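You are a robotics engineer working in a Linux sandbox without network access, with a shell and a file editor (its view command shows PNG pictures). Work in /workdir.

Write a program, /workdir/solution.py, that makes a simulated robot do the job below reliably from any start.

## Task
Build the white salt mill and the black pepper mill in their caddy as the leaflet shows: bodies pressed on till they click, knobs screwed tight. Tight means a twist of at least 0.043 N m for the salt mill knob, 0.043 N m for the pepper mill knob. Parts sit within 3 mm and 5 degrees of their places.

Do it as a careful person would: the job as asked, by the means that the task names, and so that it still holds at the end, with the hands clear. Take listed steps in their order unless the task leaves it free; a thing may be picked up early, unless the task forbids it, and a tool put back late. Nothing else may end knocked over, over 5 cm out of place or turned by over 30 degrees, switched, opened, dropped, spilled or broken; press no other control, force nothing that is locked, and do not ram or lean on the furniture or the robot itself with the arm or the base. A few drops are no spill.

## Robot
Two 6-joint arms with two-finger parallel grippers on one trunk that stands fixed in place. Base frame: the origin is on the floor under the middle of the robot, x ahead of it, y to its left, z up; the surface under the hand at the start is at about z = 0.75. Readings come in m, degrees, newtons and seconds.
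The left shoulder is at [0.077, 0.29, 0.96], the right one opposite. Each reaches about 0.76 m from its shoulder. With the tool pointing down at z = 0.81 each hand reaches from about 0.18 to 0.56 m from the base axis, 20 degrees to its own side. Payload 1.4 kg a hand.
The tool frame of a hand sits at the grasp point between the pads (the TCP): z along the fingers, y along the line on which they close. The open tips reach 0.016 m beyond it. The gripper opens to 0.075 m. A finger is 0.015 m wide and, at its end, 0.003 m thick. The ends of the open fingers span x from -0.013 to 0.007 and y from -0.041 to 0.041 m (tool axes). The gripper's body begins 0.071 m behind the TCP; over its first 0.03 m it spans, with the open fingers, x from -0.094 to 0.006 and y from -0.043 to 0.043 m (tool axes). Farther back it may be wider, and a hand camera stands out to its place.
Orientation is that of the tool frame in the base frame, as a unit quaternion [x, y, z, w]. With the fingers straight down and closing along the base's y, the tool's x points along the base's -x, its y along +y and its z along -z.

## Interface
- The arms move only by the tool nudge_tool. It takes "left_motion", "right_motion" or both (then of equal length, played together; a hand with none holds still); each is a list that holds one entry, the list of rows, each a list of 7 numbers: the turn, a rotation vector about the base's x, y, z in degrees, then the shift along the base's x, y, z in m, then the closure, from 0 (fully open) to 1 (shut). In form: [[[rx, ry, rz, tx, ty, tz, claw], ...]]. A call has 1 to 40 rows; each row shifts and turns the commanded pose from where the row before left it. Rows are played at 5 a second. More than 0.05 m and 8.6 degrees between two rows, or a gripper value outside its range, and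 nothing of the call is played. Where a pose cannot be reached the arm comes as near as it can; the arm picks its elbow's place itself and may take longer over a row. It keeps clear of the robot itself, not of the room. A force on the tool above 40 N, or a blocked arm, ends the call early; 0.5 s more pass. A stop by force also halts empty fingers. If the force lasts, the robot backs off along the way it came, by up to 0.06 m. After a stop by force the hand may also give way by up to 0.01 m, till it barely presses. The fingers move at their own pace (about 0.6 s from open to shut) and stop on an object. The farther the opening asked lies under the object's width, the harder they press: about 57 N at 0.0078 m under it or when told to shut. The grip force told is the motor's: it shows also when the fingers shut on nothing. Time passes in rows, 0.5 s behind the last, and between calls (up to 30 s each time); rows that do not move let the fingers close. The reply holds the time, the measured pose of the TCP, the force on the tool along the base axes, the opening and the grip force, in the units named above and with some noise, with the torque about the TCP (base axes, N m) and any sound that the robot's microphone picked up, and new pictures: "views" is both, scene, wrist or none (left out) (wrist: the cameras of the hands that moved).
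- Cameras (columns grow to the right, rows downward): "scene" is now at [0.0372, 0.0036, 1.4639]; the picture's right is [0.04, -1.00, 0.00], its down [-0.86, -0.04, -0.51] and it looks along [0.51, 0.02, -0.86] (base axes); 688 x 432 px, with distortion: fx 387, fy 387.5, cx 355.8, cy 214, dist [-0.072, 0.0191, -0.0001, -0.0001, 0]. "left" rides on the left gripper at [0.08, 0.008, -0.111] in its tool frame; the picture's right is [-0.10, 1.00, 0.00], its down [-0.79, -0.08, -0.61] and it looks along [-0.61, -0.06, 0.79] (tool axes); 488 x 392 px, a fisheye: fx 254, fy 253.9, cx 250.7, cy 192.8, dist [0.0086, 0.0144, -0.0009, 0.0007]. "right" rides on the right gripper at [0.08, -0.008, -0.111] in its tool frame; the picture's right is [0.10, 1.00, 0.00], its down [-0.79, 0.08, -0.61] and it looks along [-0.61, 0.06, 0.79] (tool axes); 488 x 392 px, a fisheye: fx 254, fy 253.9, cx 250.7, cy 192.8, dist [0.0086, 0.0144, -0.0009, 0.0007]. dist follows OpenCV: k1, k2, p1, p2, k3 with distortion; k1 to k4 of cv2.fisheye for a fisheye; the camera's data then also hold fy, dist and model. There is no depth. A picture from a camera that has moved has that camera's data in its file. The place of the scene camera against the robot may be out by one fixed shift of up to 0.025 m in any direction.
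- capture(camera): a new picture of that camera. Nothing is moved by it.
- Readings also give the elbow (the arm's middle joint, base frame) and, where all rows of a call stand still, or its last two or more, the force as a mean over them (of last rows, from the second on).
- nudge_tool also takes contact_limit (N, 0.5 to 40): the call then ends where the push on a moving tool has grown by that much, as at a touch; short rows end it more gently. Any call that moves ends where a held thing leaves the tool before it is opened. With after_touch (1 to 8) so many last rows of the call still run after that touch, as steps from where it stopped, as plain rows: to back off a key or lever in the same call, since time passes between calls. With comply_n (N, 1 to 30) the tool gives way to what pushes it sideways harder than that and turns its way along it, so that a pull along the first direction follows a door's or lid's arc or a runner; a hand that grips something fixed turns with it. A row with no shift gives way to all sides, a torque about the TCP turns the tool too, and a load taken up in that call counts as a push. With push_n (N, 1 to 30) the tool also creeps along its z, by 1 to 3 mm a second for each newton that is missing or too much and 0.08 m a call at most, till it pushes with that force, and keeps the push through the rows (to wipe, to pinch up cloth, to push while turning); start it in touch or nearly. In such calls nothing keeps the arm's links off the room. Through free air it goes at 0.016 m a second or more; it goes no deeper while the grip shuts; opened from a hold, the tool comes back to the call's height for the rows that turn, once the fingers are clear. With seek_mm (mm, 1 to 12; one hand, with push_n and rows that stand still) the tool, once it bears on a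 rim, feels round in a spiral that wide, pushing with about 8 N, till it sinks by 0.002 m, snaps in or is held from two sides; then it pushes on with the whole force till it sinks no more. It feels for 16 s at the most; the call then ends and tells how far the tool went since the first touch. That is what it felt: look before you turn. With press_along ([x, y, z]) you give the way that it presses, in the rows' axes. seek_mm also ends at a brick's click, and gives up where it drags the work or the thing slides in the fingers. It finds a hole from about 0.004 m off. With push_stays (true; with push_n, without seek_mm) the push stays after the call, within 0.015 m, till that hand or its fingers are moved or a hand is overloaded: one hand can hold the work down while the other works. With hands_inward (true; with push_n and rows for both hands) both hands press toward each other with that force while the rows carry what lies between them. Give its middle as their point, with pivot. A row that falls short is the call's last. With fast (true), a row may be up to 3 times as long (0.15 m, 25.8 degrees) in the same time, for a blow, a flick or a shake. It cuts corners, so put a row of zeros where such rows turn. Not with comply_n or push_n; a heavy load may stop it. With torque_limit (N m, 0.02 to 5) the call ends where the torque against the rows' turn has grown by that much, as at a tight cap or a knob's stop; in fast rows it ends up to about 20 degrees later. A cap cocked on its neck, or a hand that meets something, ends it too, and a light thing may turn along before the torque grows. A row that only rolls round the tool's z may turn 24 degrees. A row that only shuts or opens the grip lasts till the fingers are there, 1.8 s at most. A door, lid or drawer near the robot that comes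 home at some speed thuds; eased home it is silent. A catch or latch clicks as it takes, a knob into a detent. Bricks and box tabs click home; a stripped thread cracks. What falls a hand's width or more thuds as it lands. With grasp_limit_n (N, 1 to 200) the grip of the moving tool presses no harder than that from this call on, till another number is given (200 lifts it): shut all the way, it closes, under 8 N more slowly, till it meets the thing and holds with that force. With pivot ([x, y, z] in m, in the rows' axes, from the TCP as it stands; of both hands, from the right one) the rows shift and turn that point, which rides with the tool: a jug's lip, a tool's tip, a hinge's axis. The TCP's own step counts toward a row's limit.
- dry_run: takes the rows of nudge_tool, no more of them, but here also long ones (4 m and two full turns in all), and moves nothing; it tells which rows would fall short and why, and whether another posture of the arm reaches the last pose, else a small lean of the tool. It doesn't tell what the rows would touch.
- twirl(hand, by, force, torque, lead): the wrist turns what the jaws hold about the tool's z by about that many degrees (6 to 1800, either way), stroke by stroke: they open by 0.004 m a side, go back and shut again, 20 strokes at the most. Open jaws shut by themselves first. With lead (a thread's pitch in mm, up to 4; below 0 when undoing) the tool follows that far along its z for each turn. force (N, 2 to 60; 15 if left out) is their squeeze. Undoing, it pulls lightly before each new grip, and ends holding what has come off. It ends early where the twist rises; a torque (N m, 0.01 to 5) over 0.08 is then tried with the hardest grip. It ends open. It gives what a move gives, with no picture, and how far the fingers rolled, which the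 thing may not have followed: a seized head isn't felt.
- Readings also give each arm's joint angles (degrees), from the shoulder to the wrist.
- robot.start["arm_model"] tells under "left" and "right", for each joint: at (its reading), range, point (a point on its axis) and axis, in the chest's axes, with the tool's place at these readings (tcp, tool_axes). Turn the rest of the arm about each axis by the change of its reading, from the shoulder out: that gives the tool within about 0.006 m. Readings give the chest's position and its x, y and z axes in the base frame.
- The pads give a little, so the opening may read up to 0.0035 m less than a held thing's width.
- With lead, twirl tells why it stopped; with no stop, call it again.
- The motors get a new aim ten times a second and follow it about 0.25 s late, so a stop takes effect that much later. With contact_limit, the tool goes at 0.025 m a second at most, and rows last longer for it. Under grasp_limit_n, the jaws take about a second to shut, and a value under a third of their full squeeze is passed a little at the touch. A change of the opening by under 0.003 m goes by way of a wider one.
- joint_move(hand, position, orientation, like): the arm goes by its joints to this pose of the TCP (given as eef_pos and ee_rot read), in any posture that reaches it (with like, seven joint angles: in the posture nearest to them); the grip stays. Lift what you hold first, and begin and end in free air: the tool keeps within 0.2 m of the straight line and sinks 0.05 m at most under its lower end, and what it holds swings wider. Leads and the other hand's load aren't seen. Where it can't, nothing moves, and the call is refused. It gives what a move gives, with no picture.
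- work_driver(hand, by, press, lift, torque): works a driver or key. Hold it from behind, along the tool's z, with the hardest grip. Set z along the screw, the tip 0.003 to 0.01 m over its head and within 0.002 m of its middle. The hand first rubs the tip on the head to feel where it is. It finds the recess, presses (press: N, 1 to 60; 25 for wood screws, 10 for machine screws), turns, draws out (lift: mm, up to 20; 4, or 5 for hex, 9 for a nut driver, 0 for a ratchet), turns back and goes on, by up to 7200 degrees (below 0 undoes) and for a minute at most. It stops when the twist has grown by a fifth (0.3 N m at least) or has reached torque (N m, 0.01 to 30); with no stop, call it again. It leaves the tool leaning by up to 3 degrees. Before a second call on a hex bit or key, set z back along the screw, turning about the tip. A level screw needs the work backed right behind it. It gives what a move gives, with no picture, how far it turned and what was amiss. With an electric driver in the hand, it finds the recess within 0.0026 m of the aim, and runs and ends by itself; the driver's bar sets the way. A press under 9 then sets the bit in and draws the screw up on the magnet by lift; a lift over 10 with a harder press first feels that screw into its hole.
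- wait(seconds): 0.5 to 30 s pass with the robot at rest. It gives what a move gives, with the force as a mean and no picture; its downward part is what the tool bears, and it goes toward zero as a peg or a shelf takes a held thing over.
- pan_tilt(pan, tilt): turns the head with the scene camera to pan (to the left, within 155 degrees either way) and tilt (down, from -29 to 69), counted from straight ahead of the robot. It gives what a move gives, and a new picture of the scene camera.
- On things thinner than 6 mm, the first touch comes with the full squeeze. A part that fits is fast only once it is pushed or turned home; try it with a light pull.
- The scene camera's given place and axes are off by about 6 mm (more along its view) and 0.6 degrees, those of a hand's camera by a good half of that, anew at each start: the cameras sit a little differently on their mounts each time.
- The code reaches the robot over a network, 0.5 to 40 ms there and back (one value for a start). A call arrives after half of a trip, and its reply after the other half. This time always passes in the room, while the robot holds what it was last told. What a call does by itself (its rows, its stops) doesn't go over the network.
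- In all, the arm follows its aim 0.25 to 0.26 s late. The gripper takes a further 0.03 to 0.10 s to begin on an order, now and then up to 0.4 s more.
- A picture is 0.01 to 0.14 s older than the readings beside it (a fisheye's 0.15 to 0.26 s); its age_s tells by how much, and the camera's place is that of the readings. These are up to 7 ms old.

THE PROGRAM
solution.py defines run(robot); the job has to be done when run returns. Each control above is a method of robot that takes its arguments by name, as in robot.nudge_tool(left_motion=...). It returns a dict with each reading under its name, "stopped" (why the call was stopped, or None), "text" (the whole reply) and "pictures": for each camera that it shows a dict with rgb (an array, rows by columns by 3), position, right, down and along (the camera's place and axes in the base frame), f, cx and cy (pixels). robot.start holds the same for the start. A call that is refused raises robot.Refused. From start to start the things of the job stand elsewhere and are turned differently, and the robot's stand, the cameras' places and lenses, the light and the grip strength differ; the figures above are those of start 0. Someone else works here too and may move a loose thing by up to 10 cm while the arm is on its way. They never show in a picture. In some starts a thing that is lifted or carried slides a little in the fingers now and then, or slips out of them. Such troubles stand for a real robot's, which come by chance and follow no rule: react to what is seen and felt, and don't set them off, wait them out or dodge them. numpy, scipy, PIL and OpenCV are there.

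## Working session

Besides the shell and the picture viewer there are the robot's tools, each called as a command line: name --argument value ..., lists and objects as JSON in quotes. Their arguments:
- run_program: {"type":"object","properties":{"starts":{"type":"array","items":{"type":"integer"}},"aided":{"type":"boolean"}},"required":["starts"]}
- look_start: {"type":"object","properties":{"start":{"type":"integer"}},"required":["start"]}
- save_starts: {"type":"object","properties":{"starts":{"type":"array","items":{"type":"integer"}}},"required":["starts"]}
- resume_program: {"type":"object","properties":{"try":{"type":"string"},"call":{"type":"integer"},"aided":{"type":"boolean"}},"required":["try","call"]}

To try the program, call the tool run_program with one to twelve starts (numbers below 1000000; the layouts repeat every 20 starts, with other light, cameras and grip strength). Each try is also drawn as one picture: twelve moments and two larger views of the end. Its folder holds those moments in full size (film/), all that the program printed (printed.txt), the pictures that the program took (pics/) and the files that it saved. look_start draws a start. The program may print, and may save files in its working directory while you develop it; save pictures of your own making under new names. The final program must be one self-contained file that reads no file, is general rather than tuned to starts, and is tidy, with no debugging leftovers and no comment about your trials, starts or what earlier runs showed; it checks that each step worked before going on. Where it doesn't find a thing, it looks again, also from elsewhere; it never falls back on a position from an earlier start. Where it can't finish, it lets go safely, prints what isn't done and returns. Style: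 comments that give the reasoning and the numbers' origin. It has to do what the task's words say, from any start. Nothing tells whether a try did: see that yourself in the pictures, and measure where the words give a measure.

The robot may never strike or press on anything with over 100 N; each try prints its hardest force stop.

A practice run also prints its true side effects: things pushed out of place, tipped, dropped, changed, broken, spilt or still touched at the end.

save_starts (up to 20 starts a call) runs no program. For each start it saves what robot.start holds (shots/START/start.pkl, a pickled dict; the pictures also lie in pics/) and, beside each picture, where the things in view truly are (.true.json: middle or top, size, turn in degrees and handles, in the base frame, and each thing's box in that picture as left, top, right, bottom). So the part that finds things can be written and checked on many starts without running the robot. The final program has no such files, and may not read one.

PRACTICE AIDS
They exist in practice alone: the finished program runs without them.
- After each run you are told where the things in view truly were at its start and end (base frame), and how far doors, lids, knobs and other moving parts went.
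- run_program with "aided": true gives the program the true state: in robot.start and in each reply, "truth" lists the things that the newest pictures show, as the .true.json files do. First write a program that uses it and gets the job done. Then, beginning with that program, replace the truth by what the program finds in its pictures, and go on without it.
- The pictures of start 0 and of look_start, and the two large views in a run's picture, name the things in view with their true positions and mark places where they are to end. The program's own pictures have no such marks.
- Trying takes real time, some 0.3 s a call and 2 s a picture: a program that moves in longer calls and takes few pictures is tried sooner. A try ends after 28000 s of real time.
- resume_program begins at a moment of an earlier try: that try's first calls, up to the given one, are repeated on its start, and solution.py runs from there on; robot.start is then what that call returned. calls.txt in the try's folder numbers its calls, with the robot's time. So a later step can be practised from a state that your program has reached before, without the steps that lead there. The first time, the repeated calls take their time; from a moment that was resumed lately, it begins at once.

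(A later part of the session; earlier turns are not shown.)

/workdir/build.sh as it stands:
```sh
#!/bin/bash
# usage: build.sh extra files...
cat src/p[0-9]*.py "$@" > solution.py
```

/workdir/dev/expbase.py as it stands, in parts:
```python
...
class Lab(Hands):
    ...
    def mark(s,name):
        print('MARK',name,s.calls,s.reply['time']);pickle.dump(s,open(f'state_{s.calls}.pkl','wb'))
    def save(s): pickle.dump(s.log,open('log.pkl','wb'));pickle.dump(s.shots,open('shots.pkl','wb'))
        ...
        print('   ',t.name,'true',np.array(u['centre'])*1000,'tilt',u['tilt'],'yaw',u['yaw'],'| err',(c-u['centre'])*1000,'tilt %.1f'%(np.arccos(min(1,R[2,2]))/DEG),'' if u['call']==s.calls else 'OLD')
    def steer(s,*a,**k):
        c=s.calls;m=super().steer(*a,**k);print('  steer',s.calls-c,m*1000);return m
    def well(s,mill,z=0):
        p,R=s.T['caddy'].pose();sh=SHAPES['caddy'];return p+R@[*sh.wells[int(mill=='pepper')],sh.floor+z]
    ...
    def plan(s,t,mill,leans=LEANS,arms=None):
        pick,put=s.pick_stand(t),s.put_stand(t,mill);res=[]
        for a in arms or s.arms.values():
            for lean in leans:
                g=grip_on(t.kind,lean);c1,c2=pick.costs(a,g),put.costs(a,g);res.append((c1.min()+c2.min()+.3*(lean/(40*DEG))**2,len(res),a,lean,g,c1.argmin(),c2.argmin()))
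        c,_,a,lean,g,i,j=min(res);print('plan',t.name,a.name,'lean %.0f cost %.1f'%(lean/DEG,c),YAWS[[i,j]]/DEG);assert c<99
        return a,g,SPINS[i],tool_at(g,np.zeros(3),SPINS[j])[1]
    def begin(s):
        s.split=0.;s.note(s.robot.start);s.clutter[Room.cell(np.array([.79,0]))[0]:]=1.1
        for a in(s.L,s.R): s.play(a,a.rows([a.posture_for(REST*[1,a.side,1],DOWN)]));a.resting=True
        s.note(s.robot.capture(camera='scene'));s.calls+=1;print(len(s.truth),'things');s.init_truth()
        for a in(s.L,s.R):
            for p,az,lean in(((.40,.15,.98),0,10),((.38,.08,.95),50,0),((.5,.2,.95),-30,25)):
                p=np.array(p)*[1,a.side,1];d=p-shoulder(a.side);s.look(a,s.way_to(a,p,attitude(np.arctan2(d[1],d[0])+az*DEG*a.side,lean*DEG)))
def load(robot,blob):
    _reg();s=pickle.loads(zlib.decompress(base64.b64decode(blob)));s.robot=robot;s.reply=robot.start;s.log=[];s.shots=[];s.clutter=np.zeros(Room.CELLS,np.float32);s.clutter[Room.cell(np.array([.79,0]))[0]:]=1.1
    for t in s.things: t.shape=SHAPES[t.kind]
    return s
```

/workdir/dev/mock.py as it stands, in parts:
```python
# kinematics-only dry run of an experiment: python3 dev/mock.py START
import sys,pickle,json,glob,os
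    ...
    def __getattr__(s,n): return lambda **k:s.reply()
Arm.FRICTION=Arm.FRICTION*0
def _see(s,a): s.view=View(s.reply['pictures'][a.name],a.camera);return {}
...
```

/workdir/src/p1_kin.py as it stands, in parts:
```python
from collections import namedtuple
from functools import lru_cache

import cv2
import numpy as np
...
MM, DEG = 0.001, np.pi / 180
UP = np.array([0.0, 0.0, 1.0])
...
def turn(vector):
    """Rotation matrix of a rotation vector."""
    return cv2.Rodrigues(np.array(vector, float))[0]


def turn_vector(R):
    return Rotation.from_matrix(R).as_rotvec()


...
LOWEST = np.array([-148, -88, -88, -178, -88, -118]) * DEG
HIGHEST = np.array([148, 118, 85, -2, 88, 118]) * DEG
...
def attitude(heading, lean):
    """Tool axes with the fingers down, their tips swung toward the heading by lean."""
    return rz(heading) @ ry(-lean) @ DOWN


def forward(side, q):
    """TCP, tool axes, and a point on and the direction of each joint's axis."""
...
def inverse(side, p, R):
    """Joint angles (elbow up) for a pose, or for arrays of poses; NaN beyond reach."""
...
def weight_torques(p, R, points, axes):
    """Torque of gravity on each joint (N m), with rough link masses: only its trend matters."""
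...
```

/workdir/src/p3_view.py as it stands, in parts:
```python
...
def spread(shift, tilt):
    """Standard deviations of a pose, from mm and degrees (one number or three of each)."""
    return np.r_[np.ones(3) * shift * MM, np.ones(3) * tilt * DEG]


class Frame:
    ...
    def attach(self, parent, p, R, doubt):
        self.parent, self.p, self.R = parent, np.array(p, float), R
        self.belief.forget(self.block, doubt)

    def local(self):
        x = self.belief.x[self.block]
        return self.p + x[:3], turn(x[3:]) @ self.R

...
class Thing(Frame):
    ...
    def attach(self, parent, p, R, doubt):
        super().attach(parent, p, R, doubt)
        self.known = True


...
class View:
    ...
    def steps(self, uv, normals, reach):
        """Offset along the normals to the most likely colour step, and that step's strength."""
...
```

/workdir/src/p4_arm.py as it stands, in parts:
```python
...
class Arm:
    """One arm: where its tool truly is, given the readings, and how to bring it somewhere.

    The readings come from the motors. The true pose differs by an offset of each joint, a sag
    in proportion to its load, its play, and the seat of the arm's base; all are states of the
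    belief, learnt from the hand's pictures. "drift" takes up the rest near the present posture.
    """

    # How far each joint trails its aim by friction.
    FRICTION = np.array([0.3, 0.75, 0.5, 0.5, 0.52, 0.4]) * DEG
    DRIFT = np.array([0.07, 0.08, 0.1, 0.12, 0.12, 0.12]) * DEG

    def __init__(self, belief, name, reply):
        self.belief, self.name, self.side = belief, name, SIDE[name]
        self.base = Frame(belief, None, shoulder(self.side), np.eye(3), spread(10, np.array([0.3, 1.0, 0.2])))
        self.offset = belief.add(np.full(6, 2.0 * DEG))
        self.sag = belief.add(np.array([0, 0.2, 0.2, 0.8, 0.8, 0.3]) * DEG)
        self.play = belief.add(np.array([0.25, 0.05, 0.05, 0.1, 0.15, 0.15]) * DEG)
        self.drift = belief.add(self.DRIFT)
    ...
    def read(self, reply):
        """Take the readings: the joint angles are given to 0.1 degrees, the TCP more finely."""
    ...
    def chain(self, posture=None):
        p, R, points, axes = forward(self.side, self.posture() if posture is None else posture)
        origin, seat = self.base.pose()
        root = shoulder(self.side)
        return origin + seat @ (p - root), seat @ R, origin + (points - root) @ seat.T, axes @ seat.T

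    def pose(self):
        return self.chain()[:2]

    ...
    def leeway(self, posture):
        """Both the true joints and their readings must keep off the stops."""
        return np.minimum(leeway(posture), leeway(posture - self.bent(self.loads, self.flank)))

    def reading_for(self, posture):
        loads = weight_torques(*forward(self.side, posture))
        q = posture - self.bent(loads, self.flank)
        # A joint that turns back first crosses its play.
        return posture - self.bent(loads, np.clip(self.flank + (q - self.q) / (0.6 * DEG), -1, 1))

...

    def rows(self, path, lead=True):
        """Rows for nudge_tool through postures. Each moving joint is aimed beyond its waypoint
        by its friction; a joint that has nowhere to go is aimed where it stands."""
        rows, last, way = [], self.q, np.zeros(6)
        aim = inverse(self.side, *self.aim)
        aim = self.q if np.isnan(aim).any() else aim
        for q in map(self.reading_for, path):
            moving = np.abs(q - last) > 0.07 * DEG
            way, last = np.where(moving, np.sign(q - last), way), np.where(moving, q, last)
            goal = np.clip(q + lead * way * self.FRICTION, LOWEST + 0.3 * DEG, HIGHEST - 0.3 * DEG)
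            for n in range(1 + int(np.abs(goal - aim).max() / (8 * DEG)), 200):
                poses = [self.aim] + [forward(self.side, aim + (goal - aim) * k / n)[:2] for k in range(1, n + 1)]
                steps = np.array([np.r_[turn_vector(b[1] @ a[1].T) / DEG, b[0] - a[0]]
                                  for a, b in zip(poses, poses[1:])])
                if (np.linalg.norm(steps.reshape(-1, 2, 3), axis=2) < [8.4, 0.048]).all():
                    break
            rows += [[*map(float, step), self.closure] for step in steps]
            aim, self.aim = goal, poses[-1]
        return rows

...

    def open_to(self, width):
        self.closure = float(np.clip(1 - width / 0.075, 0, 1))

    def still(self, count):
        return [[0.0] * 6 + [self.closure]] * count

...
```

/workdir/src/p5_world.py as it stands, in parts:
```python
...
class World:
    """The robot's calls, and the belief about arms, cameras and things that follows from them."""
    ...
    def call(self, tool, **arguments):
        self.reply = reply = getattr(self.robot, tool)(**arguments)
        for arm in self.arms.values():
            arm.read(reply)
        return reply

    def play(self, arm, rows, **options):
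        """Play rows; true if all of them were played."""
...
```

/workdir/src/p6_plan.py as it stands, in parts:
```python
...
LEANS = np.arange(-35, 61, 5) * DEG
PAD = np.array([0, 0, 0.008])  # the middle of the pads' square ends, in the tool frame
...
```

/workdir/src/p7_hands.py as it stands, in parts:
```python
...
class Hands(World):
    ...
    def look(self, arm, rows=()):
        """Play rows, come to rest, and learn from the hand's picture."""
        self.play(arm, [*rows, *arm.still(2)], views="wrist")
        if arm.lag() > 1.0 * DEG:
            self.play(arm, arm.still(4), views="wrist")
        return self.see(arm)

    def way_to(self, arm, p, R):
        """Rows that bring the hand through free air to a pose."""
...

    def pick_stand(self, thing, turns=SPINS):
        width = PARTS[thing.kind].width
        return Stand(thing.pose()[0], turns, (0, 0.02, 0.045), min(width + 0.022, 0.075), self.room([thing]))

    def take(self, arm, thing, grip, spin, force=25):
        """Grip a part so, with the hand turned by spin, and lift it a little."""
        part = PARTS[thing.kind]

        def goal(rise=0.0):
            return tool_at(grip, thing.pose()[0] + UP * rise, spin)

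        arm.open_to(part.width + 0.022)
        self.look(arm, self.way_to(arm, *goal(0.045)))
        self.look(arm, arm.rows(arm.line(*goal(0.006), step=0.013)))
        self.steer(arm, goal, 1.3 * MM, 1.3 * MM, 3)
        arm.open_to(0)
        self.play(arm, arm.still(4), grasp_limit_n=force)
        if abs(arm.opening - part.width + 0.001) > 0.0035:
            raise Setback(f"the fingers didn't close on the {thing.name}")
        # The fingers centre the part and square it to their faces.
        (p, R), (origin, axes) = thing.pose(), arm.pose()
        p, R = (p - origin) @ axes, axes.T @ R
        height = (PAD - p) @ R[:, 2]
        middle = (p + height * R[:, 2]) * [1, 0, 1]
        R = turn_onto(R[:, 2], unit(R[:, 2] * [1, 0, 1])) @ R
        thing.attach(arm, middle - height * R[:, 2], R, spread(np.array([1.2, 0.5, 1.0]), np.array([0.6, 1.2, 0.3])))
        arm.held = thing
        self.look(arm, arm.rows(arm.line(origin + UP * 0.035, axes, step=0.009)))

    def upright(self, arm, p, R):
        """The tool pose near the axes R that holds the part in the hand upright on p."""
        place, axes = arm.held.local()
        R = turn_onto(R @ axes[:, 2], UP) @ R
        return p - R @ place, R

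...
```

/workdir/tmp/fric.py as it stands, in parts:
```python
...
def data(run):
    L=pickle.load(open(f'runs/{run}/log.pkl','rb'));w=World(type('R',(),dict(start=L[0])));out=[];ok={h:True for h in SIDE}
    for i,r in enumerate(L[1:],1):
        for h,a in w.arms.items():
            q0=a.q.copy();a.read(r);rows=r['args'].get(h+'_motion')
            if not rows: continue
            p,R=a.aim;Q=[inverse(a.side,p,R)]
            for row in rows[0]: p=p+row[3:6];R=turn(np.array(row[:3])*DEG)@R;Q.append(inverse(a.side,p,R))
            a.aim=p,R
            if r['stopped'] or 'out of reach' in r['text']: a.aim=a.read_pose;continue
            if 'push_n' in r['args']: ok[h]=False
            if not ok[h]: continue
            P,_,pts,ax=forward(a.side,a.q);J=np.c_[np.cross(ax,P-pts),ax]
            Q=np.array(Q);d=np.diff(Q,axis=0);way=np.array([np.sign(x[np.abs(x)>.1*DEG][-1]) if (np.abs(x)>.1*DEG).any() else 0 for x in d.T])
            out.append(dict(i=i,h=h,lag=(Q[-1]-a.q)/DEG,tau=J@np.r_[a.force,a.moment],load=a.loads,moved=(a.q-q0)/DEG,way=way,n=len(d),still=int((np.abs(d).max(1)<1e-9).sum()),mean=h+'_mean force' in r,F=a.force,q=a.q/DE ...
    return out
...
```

```bash
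cd /workdir && cat > tmp/an5c.py <<'EOF'
exec(open('/workdir/dev/lib.py').read())
Q,L=pickle.load(open('runs/012_start4/log.pkl','rb'))
N={'creep6':6,'repeat':4,'back':4}
for dec in(4,3):
 for h,side in ((0,1),(1,-1)):
  e=np.zeros(3);print('dec',dec,'arm',h)
  for i,l in enumerate(L[2:112],2):
    P=np.array([forward(side,q)[0] for q in np.linspace(L[i-1]['aim'][h],l['aim'][h],N.get(l['tag'],1)+1)]);d=np.diff(P,axis=0)
    e+=(d.round(dec)-d).sum(0)
    if i in(20,50,62,74,86,92,110): print(i,l['tag'],e*1000,(l['pose'][h][0]-P[-1])*1000)
EOF
python3 tmp/an5c.py | sed 's/  */ /g'
```

```text
dec 4 arm 0
20 tiny [ 0.1 -0.12 0.12] [ 2.9 -2.52 4.02]
50 creep [0.4 0.77 0.83] [ 3.3 -1.93 4.23]
62 creep6 [ 3.41 -0.13 2.67] [ 5.41 -2.13 5.67]
74 creepstill [ 3.83 -0.25 2.71] [ 6.73 -2.75 6.31]
86 limit [ 4.06 -0.51 2.86] [ 6.76 -3.01 5.86]
92 repeat [ 3.9 -0.5 2.7] [ 5.9 -3.4 6.9]
110 repeat [ 3.9 -0.5 2.7] [ 7.3 -3.4 7.9]
dec 4 arm 1
20 tiny [ 0.14 -0.12 0.2 ] [ 3.14 -1.72 5.6 ]
50 creep [-0.04 -0.77 0.95] [ 1.46 -3.17 6.35]
62 creep6 [-0.18 -3.19 2.97] [ 1.62 -5.69 8.97]
74 creepstill [-0.25 -3.33 3.16] [ 1.15 -6.63 7.46]
86 limit [-0.12 -3.34 3.2 ] [ 2.08 -6.34 7.2 ]
92 repeat [ 0. -3.2 3.2] [ 3.9 -6.4 11.8]
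110 repeat [ 0. -3.2 3.2] [ 4.6 -6.2 12.9]
dec 3 arm 0
20 tiny [ 0.1 -0.12 0.12] [ 2.9 -2.52 4.02]
50 creep [ 11.9 -13.53 12.33] [ 3.3 -1.93 4.23]
62 creep6 [ 21.91 -23.83 21.17] [ 5.41 -2.13 5.67]
74 creepstill [ 21.83 -23.15 18.51] [ 6.73 -2.75 6.31]
86 limit [ 21.16 -21.01 13.96] [ 6.76 -3.01 5.86]
92 repeat [ 22. -20. 12.] [ 5.9 -3.4 6.9]
110 repeat [ 22. -20. 12.] [ 7.3 -3.4 7.9]
dec 3 arm 1
20 tiny [ 0.14 -0.12 0.2 ] [ 3.14 -1.72 5.6 ]
50 creep [-11.94 -12.77 -7.75] [ 1.46 -3.17 6.35]
62 creep6 [ 0.72 -22.19 7.17] [ 1.62 -5.69 8.97]
74 creepstill [ 4.75 -20.33 11.86] [ 1.15 -6.63 7.46]
86 limit [ 8.48 -16.74 14.6 ] [ 2.08 -6.34 7.2 ]
92 repeat [ 11. -16. 14.] [ 3.9 -6.4 11.8]
110 repeat [ 11. -16. 14.] [ 4.6 -6.2 12.9]
```

```bash
cd /workdir && sed -i 's/p=p+row\[3:6\];R=turn(np.array(row\[:3\])\*DEG)@R/p=p+np.round(row[3:6],4);R=turn(np.round(row[:3],int(os.environ.get("RD",4)))*DEG)@R/' tmp/fric.py && export OMP_NUM_THREADS=1 && python3 tmp/fric.py; for d in 2 1; do echo RD $d;  RD=$d python3 tmp/fric.py | sed -n 8,14p | cut -d'|' -f2; done
```

```text
007_start4 104
 J1 lag = -0.50*tau +0.08 +0.00*load  res 0.22  sd lag 0.24 sd tau 0.19 load 0.0..0.0 | f0 0.27 f1 0.000 b 0.12 bl 0.000 res 0.23 n 22
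 J2 lag = -0.80*tau -0.59 +0.05*load  res 0.83  sd lag 1.09 sd tau 0.85 load 2.2..12.6 | f0 0.49 f1 0.030 b -0.09 bl 0.009 res 0.43 n 31
 J3 lag = -0.61*tau +0.49 -0.10*load  res 0.65  sd lag 0.81 sd tau 0.77 load 3.7..5.5 | f0 -0.03 f1 0.057 b -0.34 bl 0.036 res 0.62 n 39
 J4 lag = -0.05*tau -0.44 +0.19*load  res 0.86  sd lag 0.86 sd tau 0.55 load -0.2..0.6 | f0 0.38 f1 0.230 b 0.18 bl -0.422 res 0.47 n 47
 J5 lag = -1.21*tau -0.13 -5.84*load  res 0.34  sd lag 0.37 sd tau 0.09 load -0.1..0.1 | f0 0.42 f1 -1.277 b -0.03 bl -2.632 res 0.09 n 12
 J6 lag = -3.14*tau -0.08 +18.41*load  res 0.28  sd lag 0.32 sd tau 0.05 load -0.0..0.0 | f0 0.50 f1 -73.912 b -0.14 bl 61.665 res 0.31 n 21
008_start0 166
 J1 lag = -0.08*tau +0.02 +0.00*load  res 0.25  sd lag 0.25 sd tau 0.47 load 0.0..0.0 | f0 0.18 f1 0.000 b -0.00 bl 0.000 res 0.21 n 109
 J2 lag = -0.66*tau -0.31 +0.03*load  res 0.70  sd lag 0.76 sd tau 0.43 load 2.2..12.8 | f0 0.17 f1 0.071 b -0.09 bl -0.011 res 0.34 n 111
 J3 lag = -0.44*tau +0.12 -0.00*load  res 0.51  sd lag 0.58 sd tau 0.65 load 3.5..6.1 | f0 -0.58 f1 0.210 b 0.73 bl -0.162 res 0.42 n 104
 J4 lag = 0.02*tau -0.18 -0.41*load  res 0.78  sd lag 0.82 sd tau 0.47 load -0.4..1.4 | f0 0.58 f1 -0.171 b -0.10 bl -0.531 res 0.54 n 111
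 J5 lag = -0.87*tau -0.09 -0.31*load  res 0.42  sd lag 0.45 sd tau 0.17 load -0.6..0.1 | f0 0.43 f1 -0.531 b -0.08 bl -0.702 res 0.25 n 71
 J6 lag = -1.49*tau -0.02 -1.00*load  res 0.47  sd lag 0.48 sd tau 0.07 load -0.0..0.1 | f0 0.34 f1 -5.368 b -0.08 bl -6.693 res 0.43 n 71
010_start4 59
 J1 lag = -0.79*tau +0.04 +0.00*load  res 0.23  sd lag 0.27 sd tau 0.17 load 0.0..0.0 | f0 0.24 f1 0.000 b 0.09 bl 0.000 res 0.21 n 19
 J2 lag = -0.90*tau -0.97 +0.12*load  res 0.69  sd lag 0.88 sd tau 0.54 load 2.2..13.0 | f0 0.35 f1 0.044 b -0.07 bl -0.006 res 0.24 n 29
 J3 lag = -0.45*tau +0.13 -0.00*load  res 0.53  sd lag 0.61 sd tau 0.70 load 3.7..5.6 | f0 3.11 f1 -0.589 b -0.79 bl 0.141 res 0.49 n 35
 J4 lag = -0.15*tau -0.10 -0.89*load  res 0.65  sd lag 0.71 sd tau 0.51 load -0.2..0.8 | f0 0.58 f1 0.179 b 0.03 bl -0.285 res 0.36 n 37
 J5 lag = -0.28*tau -0.12 -1.88*load  res 0.32  sd lag 0.35 sd tau 0.09 load -0.2..0.1 | f0 0.36 f1 4.110 b -0.11 bl 1.688 res 0.12 n 13
 J6 lag = -3.30*tau +0.01 -54.47*load  res 0.32  sd lag 0.37 sd tau 0.06 load -0.0..0.0 | f0 0.40 f1 77.157 b -0.06 bl -68.672 res 0.23 n 18
RD 2
008_start0 166
 f0 0.18 f1 0.000 b -0.01 bl 0.000 res 0.21 n 109
 f0 0.17 f1 0.071 b -0.08 bl -0.008 res 0.33 n 111
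 f0 -0.57 f1 0.206 b 0.56 bl -0.134 res 0.41 n 105
 f0 0.59 f1 -0.204 b -0.06 bl -0.585 res 0.54 n 111
 f0 0.44 f1 -0.496 b -0.05 bl -0.661 res 0.24 n 71
 f0 0.32 f1 -3.333 b -0.09 bl -5.899 res 0.44 n 71
RD 1
008_start0 166
 f0 0.10 f1 0.000 b 0.19 bl 0.000 res 0.41 n 94
 f0 -0.01 f1 0.087 b -0.30 bl -0.005 res 0.45 n 105
 f0 -0.20 f1 0.114 b 1.81 bl -0.355 res 0.58 n 100
 f0 0.72 f1 -0.637 b -0.28 bl 0.126 res 1.03 n 104
 f0 0.13 f1 0.436 b -0.90 bl -1.553 res 0.78 n 67
 f0 0.38 f1 -4.007 b -0.90 bl 5.914 res 0.98 n 68
```

```bash
cd /workdir && cat > dev/exp6.py <<'EOF'
import pickle
def run(robot):
    w=World(robot);A=list(w.arms.values());log=[];rng=np.random.default_rng(3);F=Arm.FRICTION
    def go(tag,aims,goals,still=0,**k):
        m={};q0=[a.q.copy() for a in A]
        for a,qs in zip(A,aims):
            rows=[]
            for q in qs:
                b=forward(a.side,q)[:2];t=(turn_vector(b[1]@a.aim[1].T)/DEG).round(2);d=(b[0]-a.aim[0]).round(4)
                rows.append([*map(float,np.r_[t,d]),0.0]);a.aim=a.aim[0]+d,turn(t*DEG)@a.aim[1]
            m[a.name+'_motion']=[rows+a.still(still)]
        r=w.call('nudge_tool',**m,**k)
        log.append(dict(tag=tag,q0=q0,q=[a.q.copy() for a in A],goal=goals,aim=[inverse(a.side,*a.aim) for a in A],loads=[a.loads for a in A],t=r['time']))
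    def to(tag,Q,n):
        go(tag,[np.linspace(inverse(a.side,*a.aim),q,n+1)[1:] for a,q in zip(A,Q)],Q)
    try:
      for Q in([inverse(1,np.array([.42,.25,.9]),attitude(0,0)),inverse(-1,np.array([.56,-.2,.9]),attitude(.2,25*DEG))],[inverse(1,np.array([.33,.15,.9]),attitude(-1,10*DEG)),inverse(-1,np.array([.64,-.3,.9]),attitude(.2,45*DEG))]):
        to('go',Q,16);to('centre',[a.q for a in A],1)
        W=np.array([0,0,0,1,1,0.])
        for tag in 'ABCD':
            for k in range(8):
                G=[a.q+W*(q-a.q+rng.uniform(-.6,.6,6)*DEG) for a,q in zip(A,Q)]
                if tag=='A': aims=[[g+W*np.sign(g-a.q)*F] for a,g in zip(A,G)]
                if tag=='B': aims=[[g+W*x for x in(F+.9*DEG,F+.9*DEG,-F+.6*DEG,-F+.3*DEG,-F)] for g in G]
                if tag=='C': aims=[[g+W*F*x for x in np.r_[np.linspace(3,.5,10)*(-1.)**np.arange(10),0]] for g in G]
                if tag=='D': aims=[[g+W*F*x for x in np.r_[np.repeat(np.linspace(2,.5,6)*(-1.)**np.arange(6),2),0]] for g in G]
                go(tag,aims,G)
        W=np.array([0,1,0,0,0,0.])
        for k in range(5):
            for tag,d,n in(('up',-1.2,2),('d1',.6,2),('d2',.6,3)):
                G=[a.q+W*d*DEG for a in A]
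                go(tag,[np.linspace(a.q+W*np.sign(d)*F,g+W*np.sign(d)*F,n+1)[1:] for a,g in zip(A,G)],G)
        for n in(2,4,8):
          for k in range(3):
            for tag,d in(('U%d'%n,.02),('V%d'%n,0)):
                G=[inverse(a.side,forward(a.side,q)[0]+UP*d,forward(a.side,q)[1]) for a,q in zip(A,Q)]
                go(tag,[np.linspace(a.q,g,n+1)[1:]+np.sign(g-a.q)*F for a,g in zip(A,G)],G)
    finally: pickle.dump(log,open('log.pkl','wb'))
EOF
./build.sh dev/exp6.py
cat > tmp/an6.py <<'EOF'
exec(open('/workdir/dev/lib.py').read())
L=pickle.load(open(sys.argv[1]+'/log.pkl','rb'));cut=[i for i,l in enumerate(L) if l['tag']=='go']+[len(L)]
for a,b in zip(cut,cut[1:]):
  for h in(0,1):
    print('loads',L[a]['loads'][h],'q',L[a]['q'][h]/DEG)
    for tag in dict.fromkeys(l['tag'] for l in L[a+2:b]):
        S=[l for l in L[a:b] if l['tag']==tag];e=np.array([l['q'][h]-l['goal'][h] for l in S])/DEG;x=np.array([forward(1,l['q'][h])[0]-forward(1,l['goal'][h])[0] for l in S])*1000
        print(' ',tag,e.mean(0),e.std(0),x.mean(0).round(1),x.std(0).round(1))
EOF
```

```text
(no output)
```

run_program --starts '[4]' --aided true

```text
start 4: the program ran to its end; ended at 227 s after 134 calls; force stops 0; side effects: none; picture: runs/013_start4/film.png
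truly, at the start (base frame, m): mill caddy middle [0.356, -0.012, 0.759], turned 177.0 degrees; salt mill foot middle [0.504, 0.216, 0.759], turned 128.0 degrees; salt grinder shaft middle [0.525, 0.117, 0.819], turned -87.0 degrees; salt grinder ring middle [0.695, 0.359, 0.757], turned -3.0 degrees; mill spring middle [0.425, 0.165, 0.758], turned 1.0 degrees; salt mill head middle [0.615, 0.033, 0.767], turned 9.0 degrees; pepper mill foot middle [0.384, -0.246, 0.759], turned -7.0 degrees; pepper grinder shaft middle [0.528, 0.057, 0.819], turned -87.0 degrees; pepper grinder ring middle [0.587, -0.246, 0.757], turned -12.0 degrees; mill spring middle [0.703, -0.303, 0.758], turned -147.0 degrees; pepper mill head middle [0.531, -0.154, 0.767], turned 16.0 degrees; salt mill body middle [0.516, 0.319, 0.794], turned -105.0 degrees; salt mill knob middle [0.405, 0.124, 0.758], turned -29.0 degrees; pepper mill body middle [0.53, -0.034, 0.794], turned 167.0 degrees; pepper mill knob middle [0.502, -0.241, 0.758], turned 51.0 degrees; shaft holder middle [0.527, 0.087, 0.756], turned -87.0 degrees
truly, at the end (base frame, m): mill caddy middle [0.356, -0.012, 0.759], turned 177.0 degrees; salt mill foot middle [0.504, 0.216, 0.759], turned 128.0 degrees; salt grinder shaft middle [0.525, 0.117, 0.819], turned -87.0 degrees; salt grinder ring middle [0.695, 0.359, 0.757], turned -3.0 degrees; mill spring middle [0.425, 0.165, 0.758], turned 1.0 degrees; salt mill head middle [0.615, 0.033, 0.767], turned 9.0 degrees; pepper mill foot middle [0.384, -0.246, 0.759], turned -7.0 degrees; pepper grinder shaft middle [0.528, 0.057, 0.819], turned -87.0 degrees; pepper grinder ring middle [0.587, -0.246, 0.757], turned -12.0 degrees; mill spring middle [0.703, -0.303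, 0.758], turned -147.0 degrees; pepper mill head middle [0.531, -0.154, 0.767], turned 16.0 degrees; salt mill body middle [0.516, 0.319, 0.794], turned -105.0 degrees; salt mill knob middle [0.405, 0.124, 0.758], turned -29.0 degrees; pepper mill body middle [0.53, -0.034, 0.794], turned 167.0 degrees; pepper mill knob middle [0.502, -0.241, 0.758], turned 51.0 degrees; pulp sweep middle [0.572, -0.406, 0.757], turned -40.0 degrees
```

```bash
cd /workdir && python3 tmp/an6.py runs/013_start4 | sed 's/  */ /g; s/0\./\./g'
```

```text
loads [ . 9.07 4.79 -.09 . . ] q [ -7.52 31.1 -7.35 -23.02 .72 7.55]
 A [-.03 . -.01 .2 .08 . ] [.06 .04 .08 .16 .14 .06] [-.8 .1 .1] [.5 .4 .3]
 B [-.01 . . .13 .17 .01] [.04 .04 .05 .13 .12 .05] [-.5 .5 .1] [.5 .2 .2]
 C [-. -. -.02 .02 .03 -.01] [.03 .05 .04 .13 .04 .03] [. .1 .1] [.4 .3 .3]
 D [ .01 -.01 .03 .06 .01 -.01] [.05 .04 .09 .07 .09 .04] [-.3 .2 . ] [.2 .4 .2]
 up [-.07 .4 .14 -.12 .07 .02] [.09 .24 .1 .09 .1 .04] [-.6 -.2 -3. ] [.1 .4 1.1]
 d1 [-. -.2 -.08 .09 -.05 -.01] [.08 .18 .1 .12 .04 .03] [ .2 -.2 1.5] [.3 .5 .7]
 d2 [ .06 .05 -.02 .07 -.04 -.03] [.06 .14 .04 .04 .04 .04] [-.2 .3 -.1] [.4 .4 .9]
 U2 [ .07 .45 -.24 .18 .1 .01] [.01 .09 .15 .06 .03 .14] [ .1 .7 -1.7] [.4 .1 .2]
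 V2 [-.24 .01 -.32 .48 -.16 .01] [.03 .23 .37 .17 .03 .12] [-.7 -1.9 1.5] [.9 .1 .3]
 U4 [ .06 .48 -.17 -.02 .17 . ] [.06 .12 .17 .15 .02 .05] [ .6 .8 -2.3] [.1 .3 .3]
 V4 [-.12 .01 .09 .15 -.15 .02] [.08 .06 .1 .09 .02 .01] [-1.2 -1.1 -.2] [.4 .5 . ]
 U8 [ .14 .4 -.07 .1 .14 -.07] [.02 .15 .28 .24 .01 .09] [-.2 1.4 -2.1] [.2 .2 .5]
 V8 [-.19 .26 -.01 .31 -.11 .04] [.04 .13 .17 .15 .03 .01] [-1.7 -1.4 -1.3] [.3 .2 1.5]
loads [ . 1.99 5.52 .59 -. . ] q [ 11.33 41.25 -23.2 -42.46 .2 .23]
 A [.01 .01 .01 .02 .07 .01] [.06 .06 .06 .3 .18 .05] [-.2 .2 -.1] [1. .7 .5]
 B [-.02 -. .11 .13 .19 .01] [.02 .04 .11 .11 .08 .07] [-1. .2 -.7] [.8 .3 .7]
 C [ . -.01 .09 .02 .03 .02] [.06 .02 .13 .15 .05 .08] [-.5 -. -.4] [.6 .5 .6]
 D [ .02 -. -.04 .11 -. .02] [.05 .03 .16 .15 .04 .07] [-.3 .1 .1] [.9 .4 1. ]
 up [-.01 .76 -.01 .08 .03 -.01] [.04 .26 .1 .15 .07 .05] [-1. -.2 -6.4] [.3 .3 1.8]
 d1 [ . -.35 .14 -.02 -. -.01] [.1 .17 .21 .14 .09 .04] [-.2 . 2.2] [.7 .7 1.1]
 d2 [-.01 -.37 .14 -.04 -.01 .04] [.05 .15 .15 .08 .06 .03] [ . -.1 2.4] [.5 .5 .9]
 U2 [ .17 .05 .28 -.15 -.06 -.1 ] [.01 .11 .35 .25 .06 .03] [-.9 1.3 -1.8] [.3 .3 1.2]
 V2 [-.1 -.25 .34 -.02 -.02 .16] [.03 .03 .23 .25 .11 .03] [-1. -1.2 .3] [.3 .5 1.1]
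 U4 [ .16 .2 .16 -.18 .1 -.02] [.01 .08 .28 .24 .02 .01] [-.4 1.7 -2.4] [.2 .1 1.9]
 V4 [-.16 -.11 -.07 .34 -.1 .23] [.02 .08 .14 .2 .07 .02] [-.6 -2.1 1. ] [.1 .1 1.1]
 U8 [ .13 .22 .35 -.39 .31 .14] [.01 .07 .23 .19 .03 .14] [-.4 1.9 -3.4] [.3 .1 .9]
 V8 [-.13 .01 -.01 .27 -.14 -.17] [.01 .11 .22 .14 .08 .09] [-.8 -1.6 -.3] [.5 .2 .3]
loads [ . 6.51 4.87 .16 .02 -. ] q [-3.08 11.44 2.21 -39.57 -4.01 -26.17]
 A [-.03 -. .01 .03 .14 . ] [.07 .04 .07 .19 .16 .03] [. .3 . ] [.5 .5 .2]
 B [-.01 . . .16 .27 .01] [.04 .05 .04 .14 .14 .03] [-.2 1. . ] [.6 .5 .2]
 C [-.01 . .01 -.08 .13 .01] [.1 .02 .03 .08 .1 .06] [ .4 .1 -.1] [.3 .5 .2]
 D [ . -. .02 -.08 .02 .02] [.05 .04 .04 .11 .14 .07] [ .2 -.1 -.1] [.5 .3 .2]
 up [-.03 .24 .12 -.13 -.02 .03] [.05 .11 .03 .06 .03 .06] [-.4 -. -1.7] [.3 .2 .5]
 d1 [-.04 -.03 -.09 .11 .04 -. ] [.08 .17 .05 .03 .04 .04] [ . -.1 .5] [.3 .4 .9]
 d2 [ .02 .13 -.03 .07 -.01 -.02] [.07 .07 .04 .06 .03 .04] [-.2 .2 -.5] [.2 .4 .3]
 U2 [ .1 .03 .1 -.28 .02 .03] [.1 .22 .25 .1 .02 .12] [ .8 .2 -.6] [.3 .9 .5]
 V2 [-.16 .1 .13 .13 .05 .06] [.07 .25 .3 .19 .2 .09] [-1.6 .1 -1. ] [.6 .6 1.3]
 U4 [ .11 .19 .08 -.15 .18 .1 ] [.02 .09 .16 .15 .04 .08] [ .5 .9 -1.3] [.3 .1 .4]
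 V4 [-.19 .13 -.02 .25 -.04 .04] [.07 .17 .17 .15 .05 .04] [-1.6 -.4 -.6] [.4 .3 .1]
 U8 [-.16 .21 -.02 .03 .15 -.01] [.07 .16 .2 .19 .07 .01] [-.3 -.3 -.9] [.2 .1 .1]
 V8 [ .02 .09 .27 .15 -.02 .13] [.03 .12 .08 .12 .07 .13] [-2. 1.1 -1.6] [.2 .1 .8]
loads [ . 11.46 5.89 1.04 -.06 -. ] q [ -1.62 42.14 -17.07 -69. 8.59 9.19]
 A [ .02 -. . .02 -.04 .01] [.07 .05 .05 .27 .11 .05] [-.1 . -.1] [.8 .6 .8]
 B [-. -.01 .1 .01 .17 .03] [.05 .05 .1 .17 .12 .08] [-.5 .4 -.6] [.6 .6 .8]
 C [ . .01 .01 -.04 .03 -.01] [.05 .03 .08 .16 .11 .05] [ .1 .1 -.1] [.6 .4 .6]
 D [-.01 -. .05 -.01 .03 .05] [.06 .04 .06 .13 .16 .04] [-.2 -. -.2] [.4 .7 .3]
 up [-.01 .5 .12 -.06 .02 -.02] [.05 .05 .03 .11 .06 .03] [-.8 . -5.5] [.4 .5 .2]
 d1 [ .03 -.33 -.07 .07 -.04 .01] [.1 .16 .03 .08 .06 .06] [.4 .2 3.5] [.2 .9 1.5]
 d2 [-.01 -.26 .03 .06 .02 . ] [.03 .18 .09 .11 .03 .06] [-.1 -.1 2.1] [.2 .3 1.4]
 U2 [-.11 .53 .16 .16 .07 . ] [.02 .27 .3 .02 .13 .04] [-1.7 -.9 -6.6] [1.2 .2 2.6]
 V2 [ .18 -.09 -.3 .25 .05 -.13] [.03 .28 .15 .04 .06 .23] [.5 2. 2.3] [.6 .2 1.9]
 U4 [-.1 .52 .23 -.3 -.04 .22] [.01 .19 .22 .16 .19 .06] [-.3 -1.3 -5.9] [.2 .7 .7]
 V4 [ .17 .08 -.26 .59 .05 -.12] [.05 .09 .25 .24 .13 .09] [-1. 2. -.4] [.3 .2 1. ]
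 U8 [-.16 .59 .03 -.05 -.05 .16] [. .21 .41 .3 .28 .06] [-.4 -1.9 -5.9] [.5 .8 1.5]
 V8 [ .1 .1 -.18 .4 .29 -.08] [. .24 .51 .48 .11 .08] [-.8 2. -.6] [.4 .4 1.4]
```

```bash
cd /workdir && python3 - <<'EOF'
import re
s=open('src/p4_arm.py').read()
s=s.replace('''    # How far each joint trails its aim by friction.
    FRICTION = np.array([0.3, 0.75, 0.5, 0.5, 0.52, 0.4]) * DEG
''','''    # As the readings show: how far each joint trails its aim by friction (the shoulder the more,
    # the more it bears), how far it hangs, how exactly it comes to rest (it slips in jumps),
    # and its stiffness in N m a radian.
    FRICTION = np.array([0.2, 0.35, 0.4, 0.56, 0.42, 0.4]) * DEG
    BY_LOAD, HANG = np.array([0, 0.07, 0, 0, 0, 0]) * DEG, np.array([0, 0.15, 0, 0.1, 0.05, 0]) * DEG
    SCATTER = np.array([0.1, 0.17, 0.25, 0.17, 0.13, 0.13]) * DEG
    STIFFNESS = np.array([80, 80, 80, 10, 10, 10])
''')
a=s.index('    def rows(self, path, lead=True):');b=s.index('    def open_to(')
s=s[:a]+'''    def trimmed(self, p, R, point, limits):
        """The posture nearest to a pose that a small move can be trusted to reach, or None if
        staying is as good. Each joint that moves adds its scatter, so few are moved. The miss
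        is taken at a point of the tool frame and measured in limits (shift and turn)."""
        origin, axes, points, hinges = self.chain()
        J = np.c_[np.cross(hinges, origin + axes @ point - points), hinges].T / limits[:, None]
        miss = np.r_[p - origin + (R - axes) @ point, turn_vector(R @ axes.T)] / limits
        best, least = None, miss @ miss
        for moved in list(product((0, 1), repeat=6))[1:]:
            step = np.linalg.solve((J * moved).T @ (J * moved) + np.eye(6) / (8 * DEG) ** 2, (J * moved).T @ miss)
            cost = np.sum((J @ step - miss) ** 2) + np.sum((J * moved * self.SCATTER) ** 2)
            if cost < least and self.leeway(self.posture() + step) > -3 * DEG:
                best, least = self.posture() + step, cost
        return best

    def friction(self):
        return self.FRICTION + self.BY_LOAD * np.abs(self.loads)

    def rows(self, path, push=0.0, point=np.zeros(3)):
        """Rows for nudge_tool through postures. Each moving joint is aimed beyond its waypoint
        by its friction; a joint that has nowhere to go is aimed where it stands. For a downward
        push (N, one value or one for each posture) at a point of the tool frame, each joint is
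        aimed farther by what it yields, so that the soft wrist doesn't turn it sideways."""
        rows, last, way = [], self.q, np.zeros(6)
        for posture, force in zip(path, np.broadcast_to(push, len(path))):
            q = self.reading_for(posture)
            moving = np.abs(q - last) > 0.07 * DEG
            way, last = np.where(moving, np.sign(q - last), way), np.where(moving, q, last)
            p, R, points, axes = forward(self.side, q)
            friction = self.FRICTION + self.BY_LOAD * np.abs(weight_torques(p, R, points, axes))
            give = -force * np.cross(axes, p + R @ point - points)[:, 2] / self.STIFFNESS
            rows += self.aim_at(q + way * friction - self.HANG + give)
        return rows

    def aim_at(self, q):
        """Rows that bring the aim to these joint angles. The robot takes shifts to 0.1 mm, so
        they are rounded here, or the aim would wander unnoticed."""
        start, goal = inverse(self.side, *self.aim), np.clip(q, LOWEST + 0.3 * DEG, HIGHEST - 0.3 * DEG)
        start = self.q if np.isnan(start).any() else start
        for n in range(1 + int(np.abs(goal - start).max() / (8 * DEG)), 200):
            steps, (p, R) = [], self.aim
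            for k in range(1, n + 1):
                place, axes = forward(self.side, start + (goal - start) * k / n)[:2]
                steps.append(np.r_[(turn_vector(axes @ R.T) / DEG).round(2), (place - p).round(4)])
                p, R = p + steps[-1][3:], turn(steps[-1][:3] * DEG) @ R
            if (np.linalg.norm(np.reshape(steps, (-1, 2, 3)), axis=2) < [8.4, 0.048]).all():
                break
        self.aim = p, R
        return [[*map(float, step), self.closure] for step in steps]

    def lag(self):
        """How far the joints are from their aim, beyond what friction explains."""
        return np.nan_to_num(np.max(np.abs(inverse(self.side, *self.aim) - self.q) - self.friction()))

'''+s[b:]
open('src/p4_arm.py','w').write(s)
s=open('src/p1_kin.py').read()
s=s.replace("from functools import lru_cache\n","from functools import lru_cache\nfrom itertools import product\n")
open('src/p1_kin.py','w').write(s)
s=open('src/p7_hands.py').read()
a=s.index('    def steer(');b=s.index('    def pick_stand(')
s=s[:a]+'''    def steer(self, arm, goal, point, limits, tries=4):
        """Correct the tool's pose toward goal() till the miss at a point of the tool frame is
        within limits, or as small as it gets; returns that miss."""
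        for left in range(tries, -1, -1):
            (p, R), (origin, axes) = goal(), arm.pose()
            miss = np.r_[origin - p + (axes - R) @ point, turn_vector(axes @ R.T)]
            posture = arm.trimmed(p, R, point, limits)
            if not left or posture is None or np.linalg.norm(miss / limits) < 1.3:
                return miss
            self.play(arm, arm.rows([posture]))

'''+s[b:]
s=s.replace("self.steer(arm, goal, 1.3 * MM, 1.3 * MM, 3)","self.steer(arm, goal, PAD, spread(1.0, 2), 3)")
open('src/p7_hands.py','w').write(s)
s=open('dev/expbase.py').read()
s=s.replace("print('  steer',s.calls-c,m*1000)","print('  steer',s.calls-c,m[:3]*1000,m[3:]/DEG)")
open('dev/expbase.py','w').write(s)
s=open('dev/mock.py').read()
s=s.replace("Arm.FRICTION=Arm.FRICTION*0","Arm.FRICTION=Arm.FRICTION*0;Arm.BY_LOAD=Arm.BY_LOAD*0;Arm.HANG=Arm.HANG*0")
open('dev/mock.py','w').write(s)
EOF
cat > dev/exp7.py <<'EOF'
class Job:
    def __init__(j,s,name,force=25,leans=LEANS):
        j.s=s;j.t=t=s.T[name];j.mill=t.mill;s.watch=[t];j.a,j.grip,spin,j.R0=s.plan(t,t.mill,leans);s.take(j.a,t,j.grip,spin,force);j.o=np.zeros(3)
    def base(j,z):
        s=j.s
        if j.t.kind=='foot': return s.well(j.mill,z)
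        f=s.T[j.mill+' foot'].pose()[0]
        if j.t.kind=='shaft' or z<.06: return f+UP*z
        p,R=s.T[j.mill+' shaft'].pose();return p+R[:,2]*(f[2]+min(z,.138)-p[2])/R[2,2]+UP*max(0,z-.138)
    def g(j,z): return lambda:j.s.upright(j.a,j.base(z*MM)+j.o*MM,j.R0)
    def z(j): return (j.t.pose()[0][2]-j.base(0)[2])/MM
    def say(j,tag):
        R=j.t.pose()[1];print('  %s [%d]'%(tag,j.s.calls),(j.t.pose()[0]-j.base(j.z()*MM))[:2]*1000,'z %.1f'%j.z(),'tilt',R[:2,2]/DEG,'F',j.a.force,'lag',(inverse(j.a.side,*j.a.aim)-j.a.q)/DEG)
    def over(j,z): j.s.look(j.a,j.s.way_to(j.a,*j.g(z)()))
    def line(j,z,step=.01): return j.a.line(*j.g(z)(),step=step)
    def go(j,z,step=.01,look=True):
        r=j.a.rows(j.line(z,step));(j.s.look if look else j.s.play)(j.a,r);j.say('go %.1f'%z)
    def steer(j,z,across=.5): j.s.steer(j.a,j.g(z),j.t.local()[0],spread(np.array([across,across,1.5]),np.array([1.2,1.2,3])))
    def push(j,z,F,n=4,look=True):
        path=list(j.line(z,.003));a=j.a
        r=a.rows(path+[path[-1]]*n,np.r_[np.zeros(len(path)),np.linspace(0,F,n+1)[1:]],j.t.local()[0]);(j.s.look if look else j.s.play)(a,r);j.say('push %.1f %.0fN'%(z,F))
    def relax(j): j.s.play(j.a,j.a.rows([j.a.posture()]))
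    def gate(j,z,deep,tries=5):
        for k in range(tries):
            j.go(z+3.5);j.steer(z+3);j.say('aimed');j.go(z-deep,.003)
            if j.z()<z-deep/2: return True
        return False
    def leave(j,seat=None,gap=.012,rise=.04):
        s,a,t=j.s,j.a,j.t;j.relax();s.leave(a,gap);t.home=j.mill
        if seat is not None: t.attach(None,j.base(seat*MM),t.pose()[1] if t.kind=='shaft' else np.eye(3),spread(np.array([1,1,1.5]),2 if t.kind=='shaft' else 0))
        s.look(a,a.rows(a.line(a.pose()[0]+UP*rise,a.pose()[1],step=.012)));s.mark(t.name)
def foot(s,mill):
    j=Job(s,mill+' foot');j.over(35);j.go(11);j.steer(10,.8);j.go(1,.003,False);j.leave(0)
def shaft(s,mill,offs=()):
    j=Job(s,mill+' shaft',60);j.over(45)
    for o in offs:
        j.o=np.r_[o,0.];print(' offset',o);j.gate(14,5,1)
    j.o=np.zeros(3);assert j.gate(14,5);j.push(3.7,2);j.leave(3.7,.022)
def ring(s,mill):
    j=Job(s,mill+' ring');j.over(152);j.steer(148,1.5);j.go(90,.012);j.steer(90,1.5);j.go(34,.012);j.steer(30,.8);j.go(17,.004);j.push(15,2);j.leave(15,rise=.13)
def spring(s,mill):
    j=Job(s,mill+' spring',12);j.over(155);assert j.gate(138,8);j.go(80,.012);j.steer(80,1);j.go(34,.01);j.leave(27.7,rise=.12)
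def run(robot):
    s=Lab(robot)
    try:
        s.begin();s.mark('begun')
        foot(s,'pepper');foot(s,'salt')
        shaft(s,'pepper',[(1.5,0),(0,2.5)]);shaft(s,'salt')
        ring(s,'pepper');ring(s,'salt');spring(s,'pepper');spring(s,'salt')
    finally: s.save()
EOF
./build.sh dev/expbase.py dev/exp7.py; export OMP_NUM_THREADS=1; time python3 dev/mock.py 4 2>&1 | grep -E 'plan|MARK|Error|File|Setback'; for s in 0 1 5 7 9 10 11 15; do echo $s $(python3 dev/mock.py $s 2>&1 | grep -E 'plan|Error|Setback' | cut -d' ' -f3-8 | tr '\n' ';'); done
```

```text
MARK begun 10 22.1
plan pepper foot right lean 0 cost 0.0 [ 7.5 45. ]
MARK pepper foot 21 38.8
plan salt foot left lean 20 cost 0.2 [ 45. 315.]
MARK salt foot 33 61.8
plan pepper shaft right lean 35 cost 0.3 [67.5 45. ]
MARK pepper shaft 50 91.5
plan salt shaft left lean 10 cost 0.0 [337.5 315. ]
MARK salt shaft 63 115.6
plan pepper ring right lean -25 cost 0.6 [262.5 135. ]
MARK pepper ring 80 155.9
plan salt ring left lean 45 cost 1.6 [345. 300.]
MARK salt ring 96 187.9
plan pepper spring right lean 45 cost 0.6 [ 0. 45.]
MARK pepper spring 110 215.3
plan salt spring left lean -25 cost 0.5 [52.5 60. ]
MARK salt spring 124 242.5
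0 foot right lean 10 cost 0.0;foot left lean 10 cost 0.0;shaft right lean 45 cost 0.4;shaft left lean 30 cost 0.2;ring right lean -25 cost 0.7;ring left lean -25 cost 0.5;spring right lean 45 cost 1.1;spring left lean -25 cost 0.6;
1 foot right lean 0 cost 0.0;foot right lean 10 cost 0.0;shaft right lean 25 cost 0.2;shaft right lean 25 cost 0.1;ring right lean -25 cost 0.6;ring left lean -30 cost 0.6;spring right lean -25 cost 0.4;spring';
5 foot right lean 10 cost 0.0;foot left lean 20 cost 0.1;shaft right lean 50 cost 0.5;shaft left lean 40 cost 0.3;ring right lean -20 cost 2.0;ring left lean -30 cost 0.8;spring right lean -35 cost 1.0;spring left lean 45 cost 0.7;
7 foot right lean 30 cost 0.2;foot left lean 10 cost 0.0;shaft right lean 35 cost 0.3;shaft right lean 40 cost 0.3;ring right lean -20 cost 0.6;ring left lean -25 cost 0.6;spring right lean -25 cost 0.4;spring left lean -30 cost 0.7;
9 foot right lean 0 cost 0.0;foot left lean 0 cost 0.0;shaft right lean 35 cost 0.2;shaft right lean 40 cost 0.3;ring right lean 45 cost 1.6;ring left lean -20 cost 0.5;spring right lean 45 cost 0.6;spring right lean 45 cost 0.9;
10 foot right lean 0 cost 0.0;foot left lean 45 cost 0.5;shaft right lean 45 cost 0.4;shaft right lean 40 cost 0.3;ring right lean -25 cost 0.5;ring left lean -25 cost 0.8;spring right lean -25 cost 0.4;spring left lean 45 cost 0.8;
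11 foot right lean 5 cost 0.0;foot right lean 5 cost 0.0;shaft right lean 35 cost 0.3;shaft right lean 35 cost 0.2;ring right lean 45 cost 0.7;ring left lean 50 cost 3.2;spring right lean -25 cost 0.4;spring right lean 50 cost 2.1;
15 foot right lean 15 cost 0.0;foot left lean 10 cost 0.0;shaft right lean 45 cost 0.4;shaft left lean 35 cost 0.2;ring left lean -30 cost 0.9;ring left lean 45 cost 2.0;spring';
real	0m36.121s
user	0m35.273s
sys	0m0.728s
```

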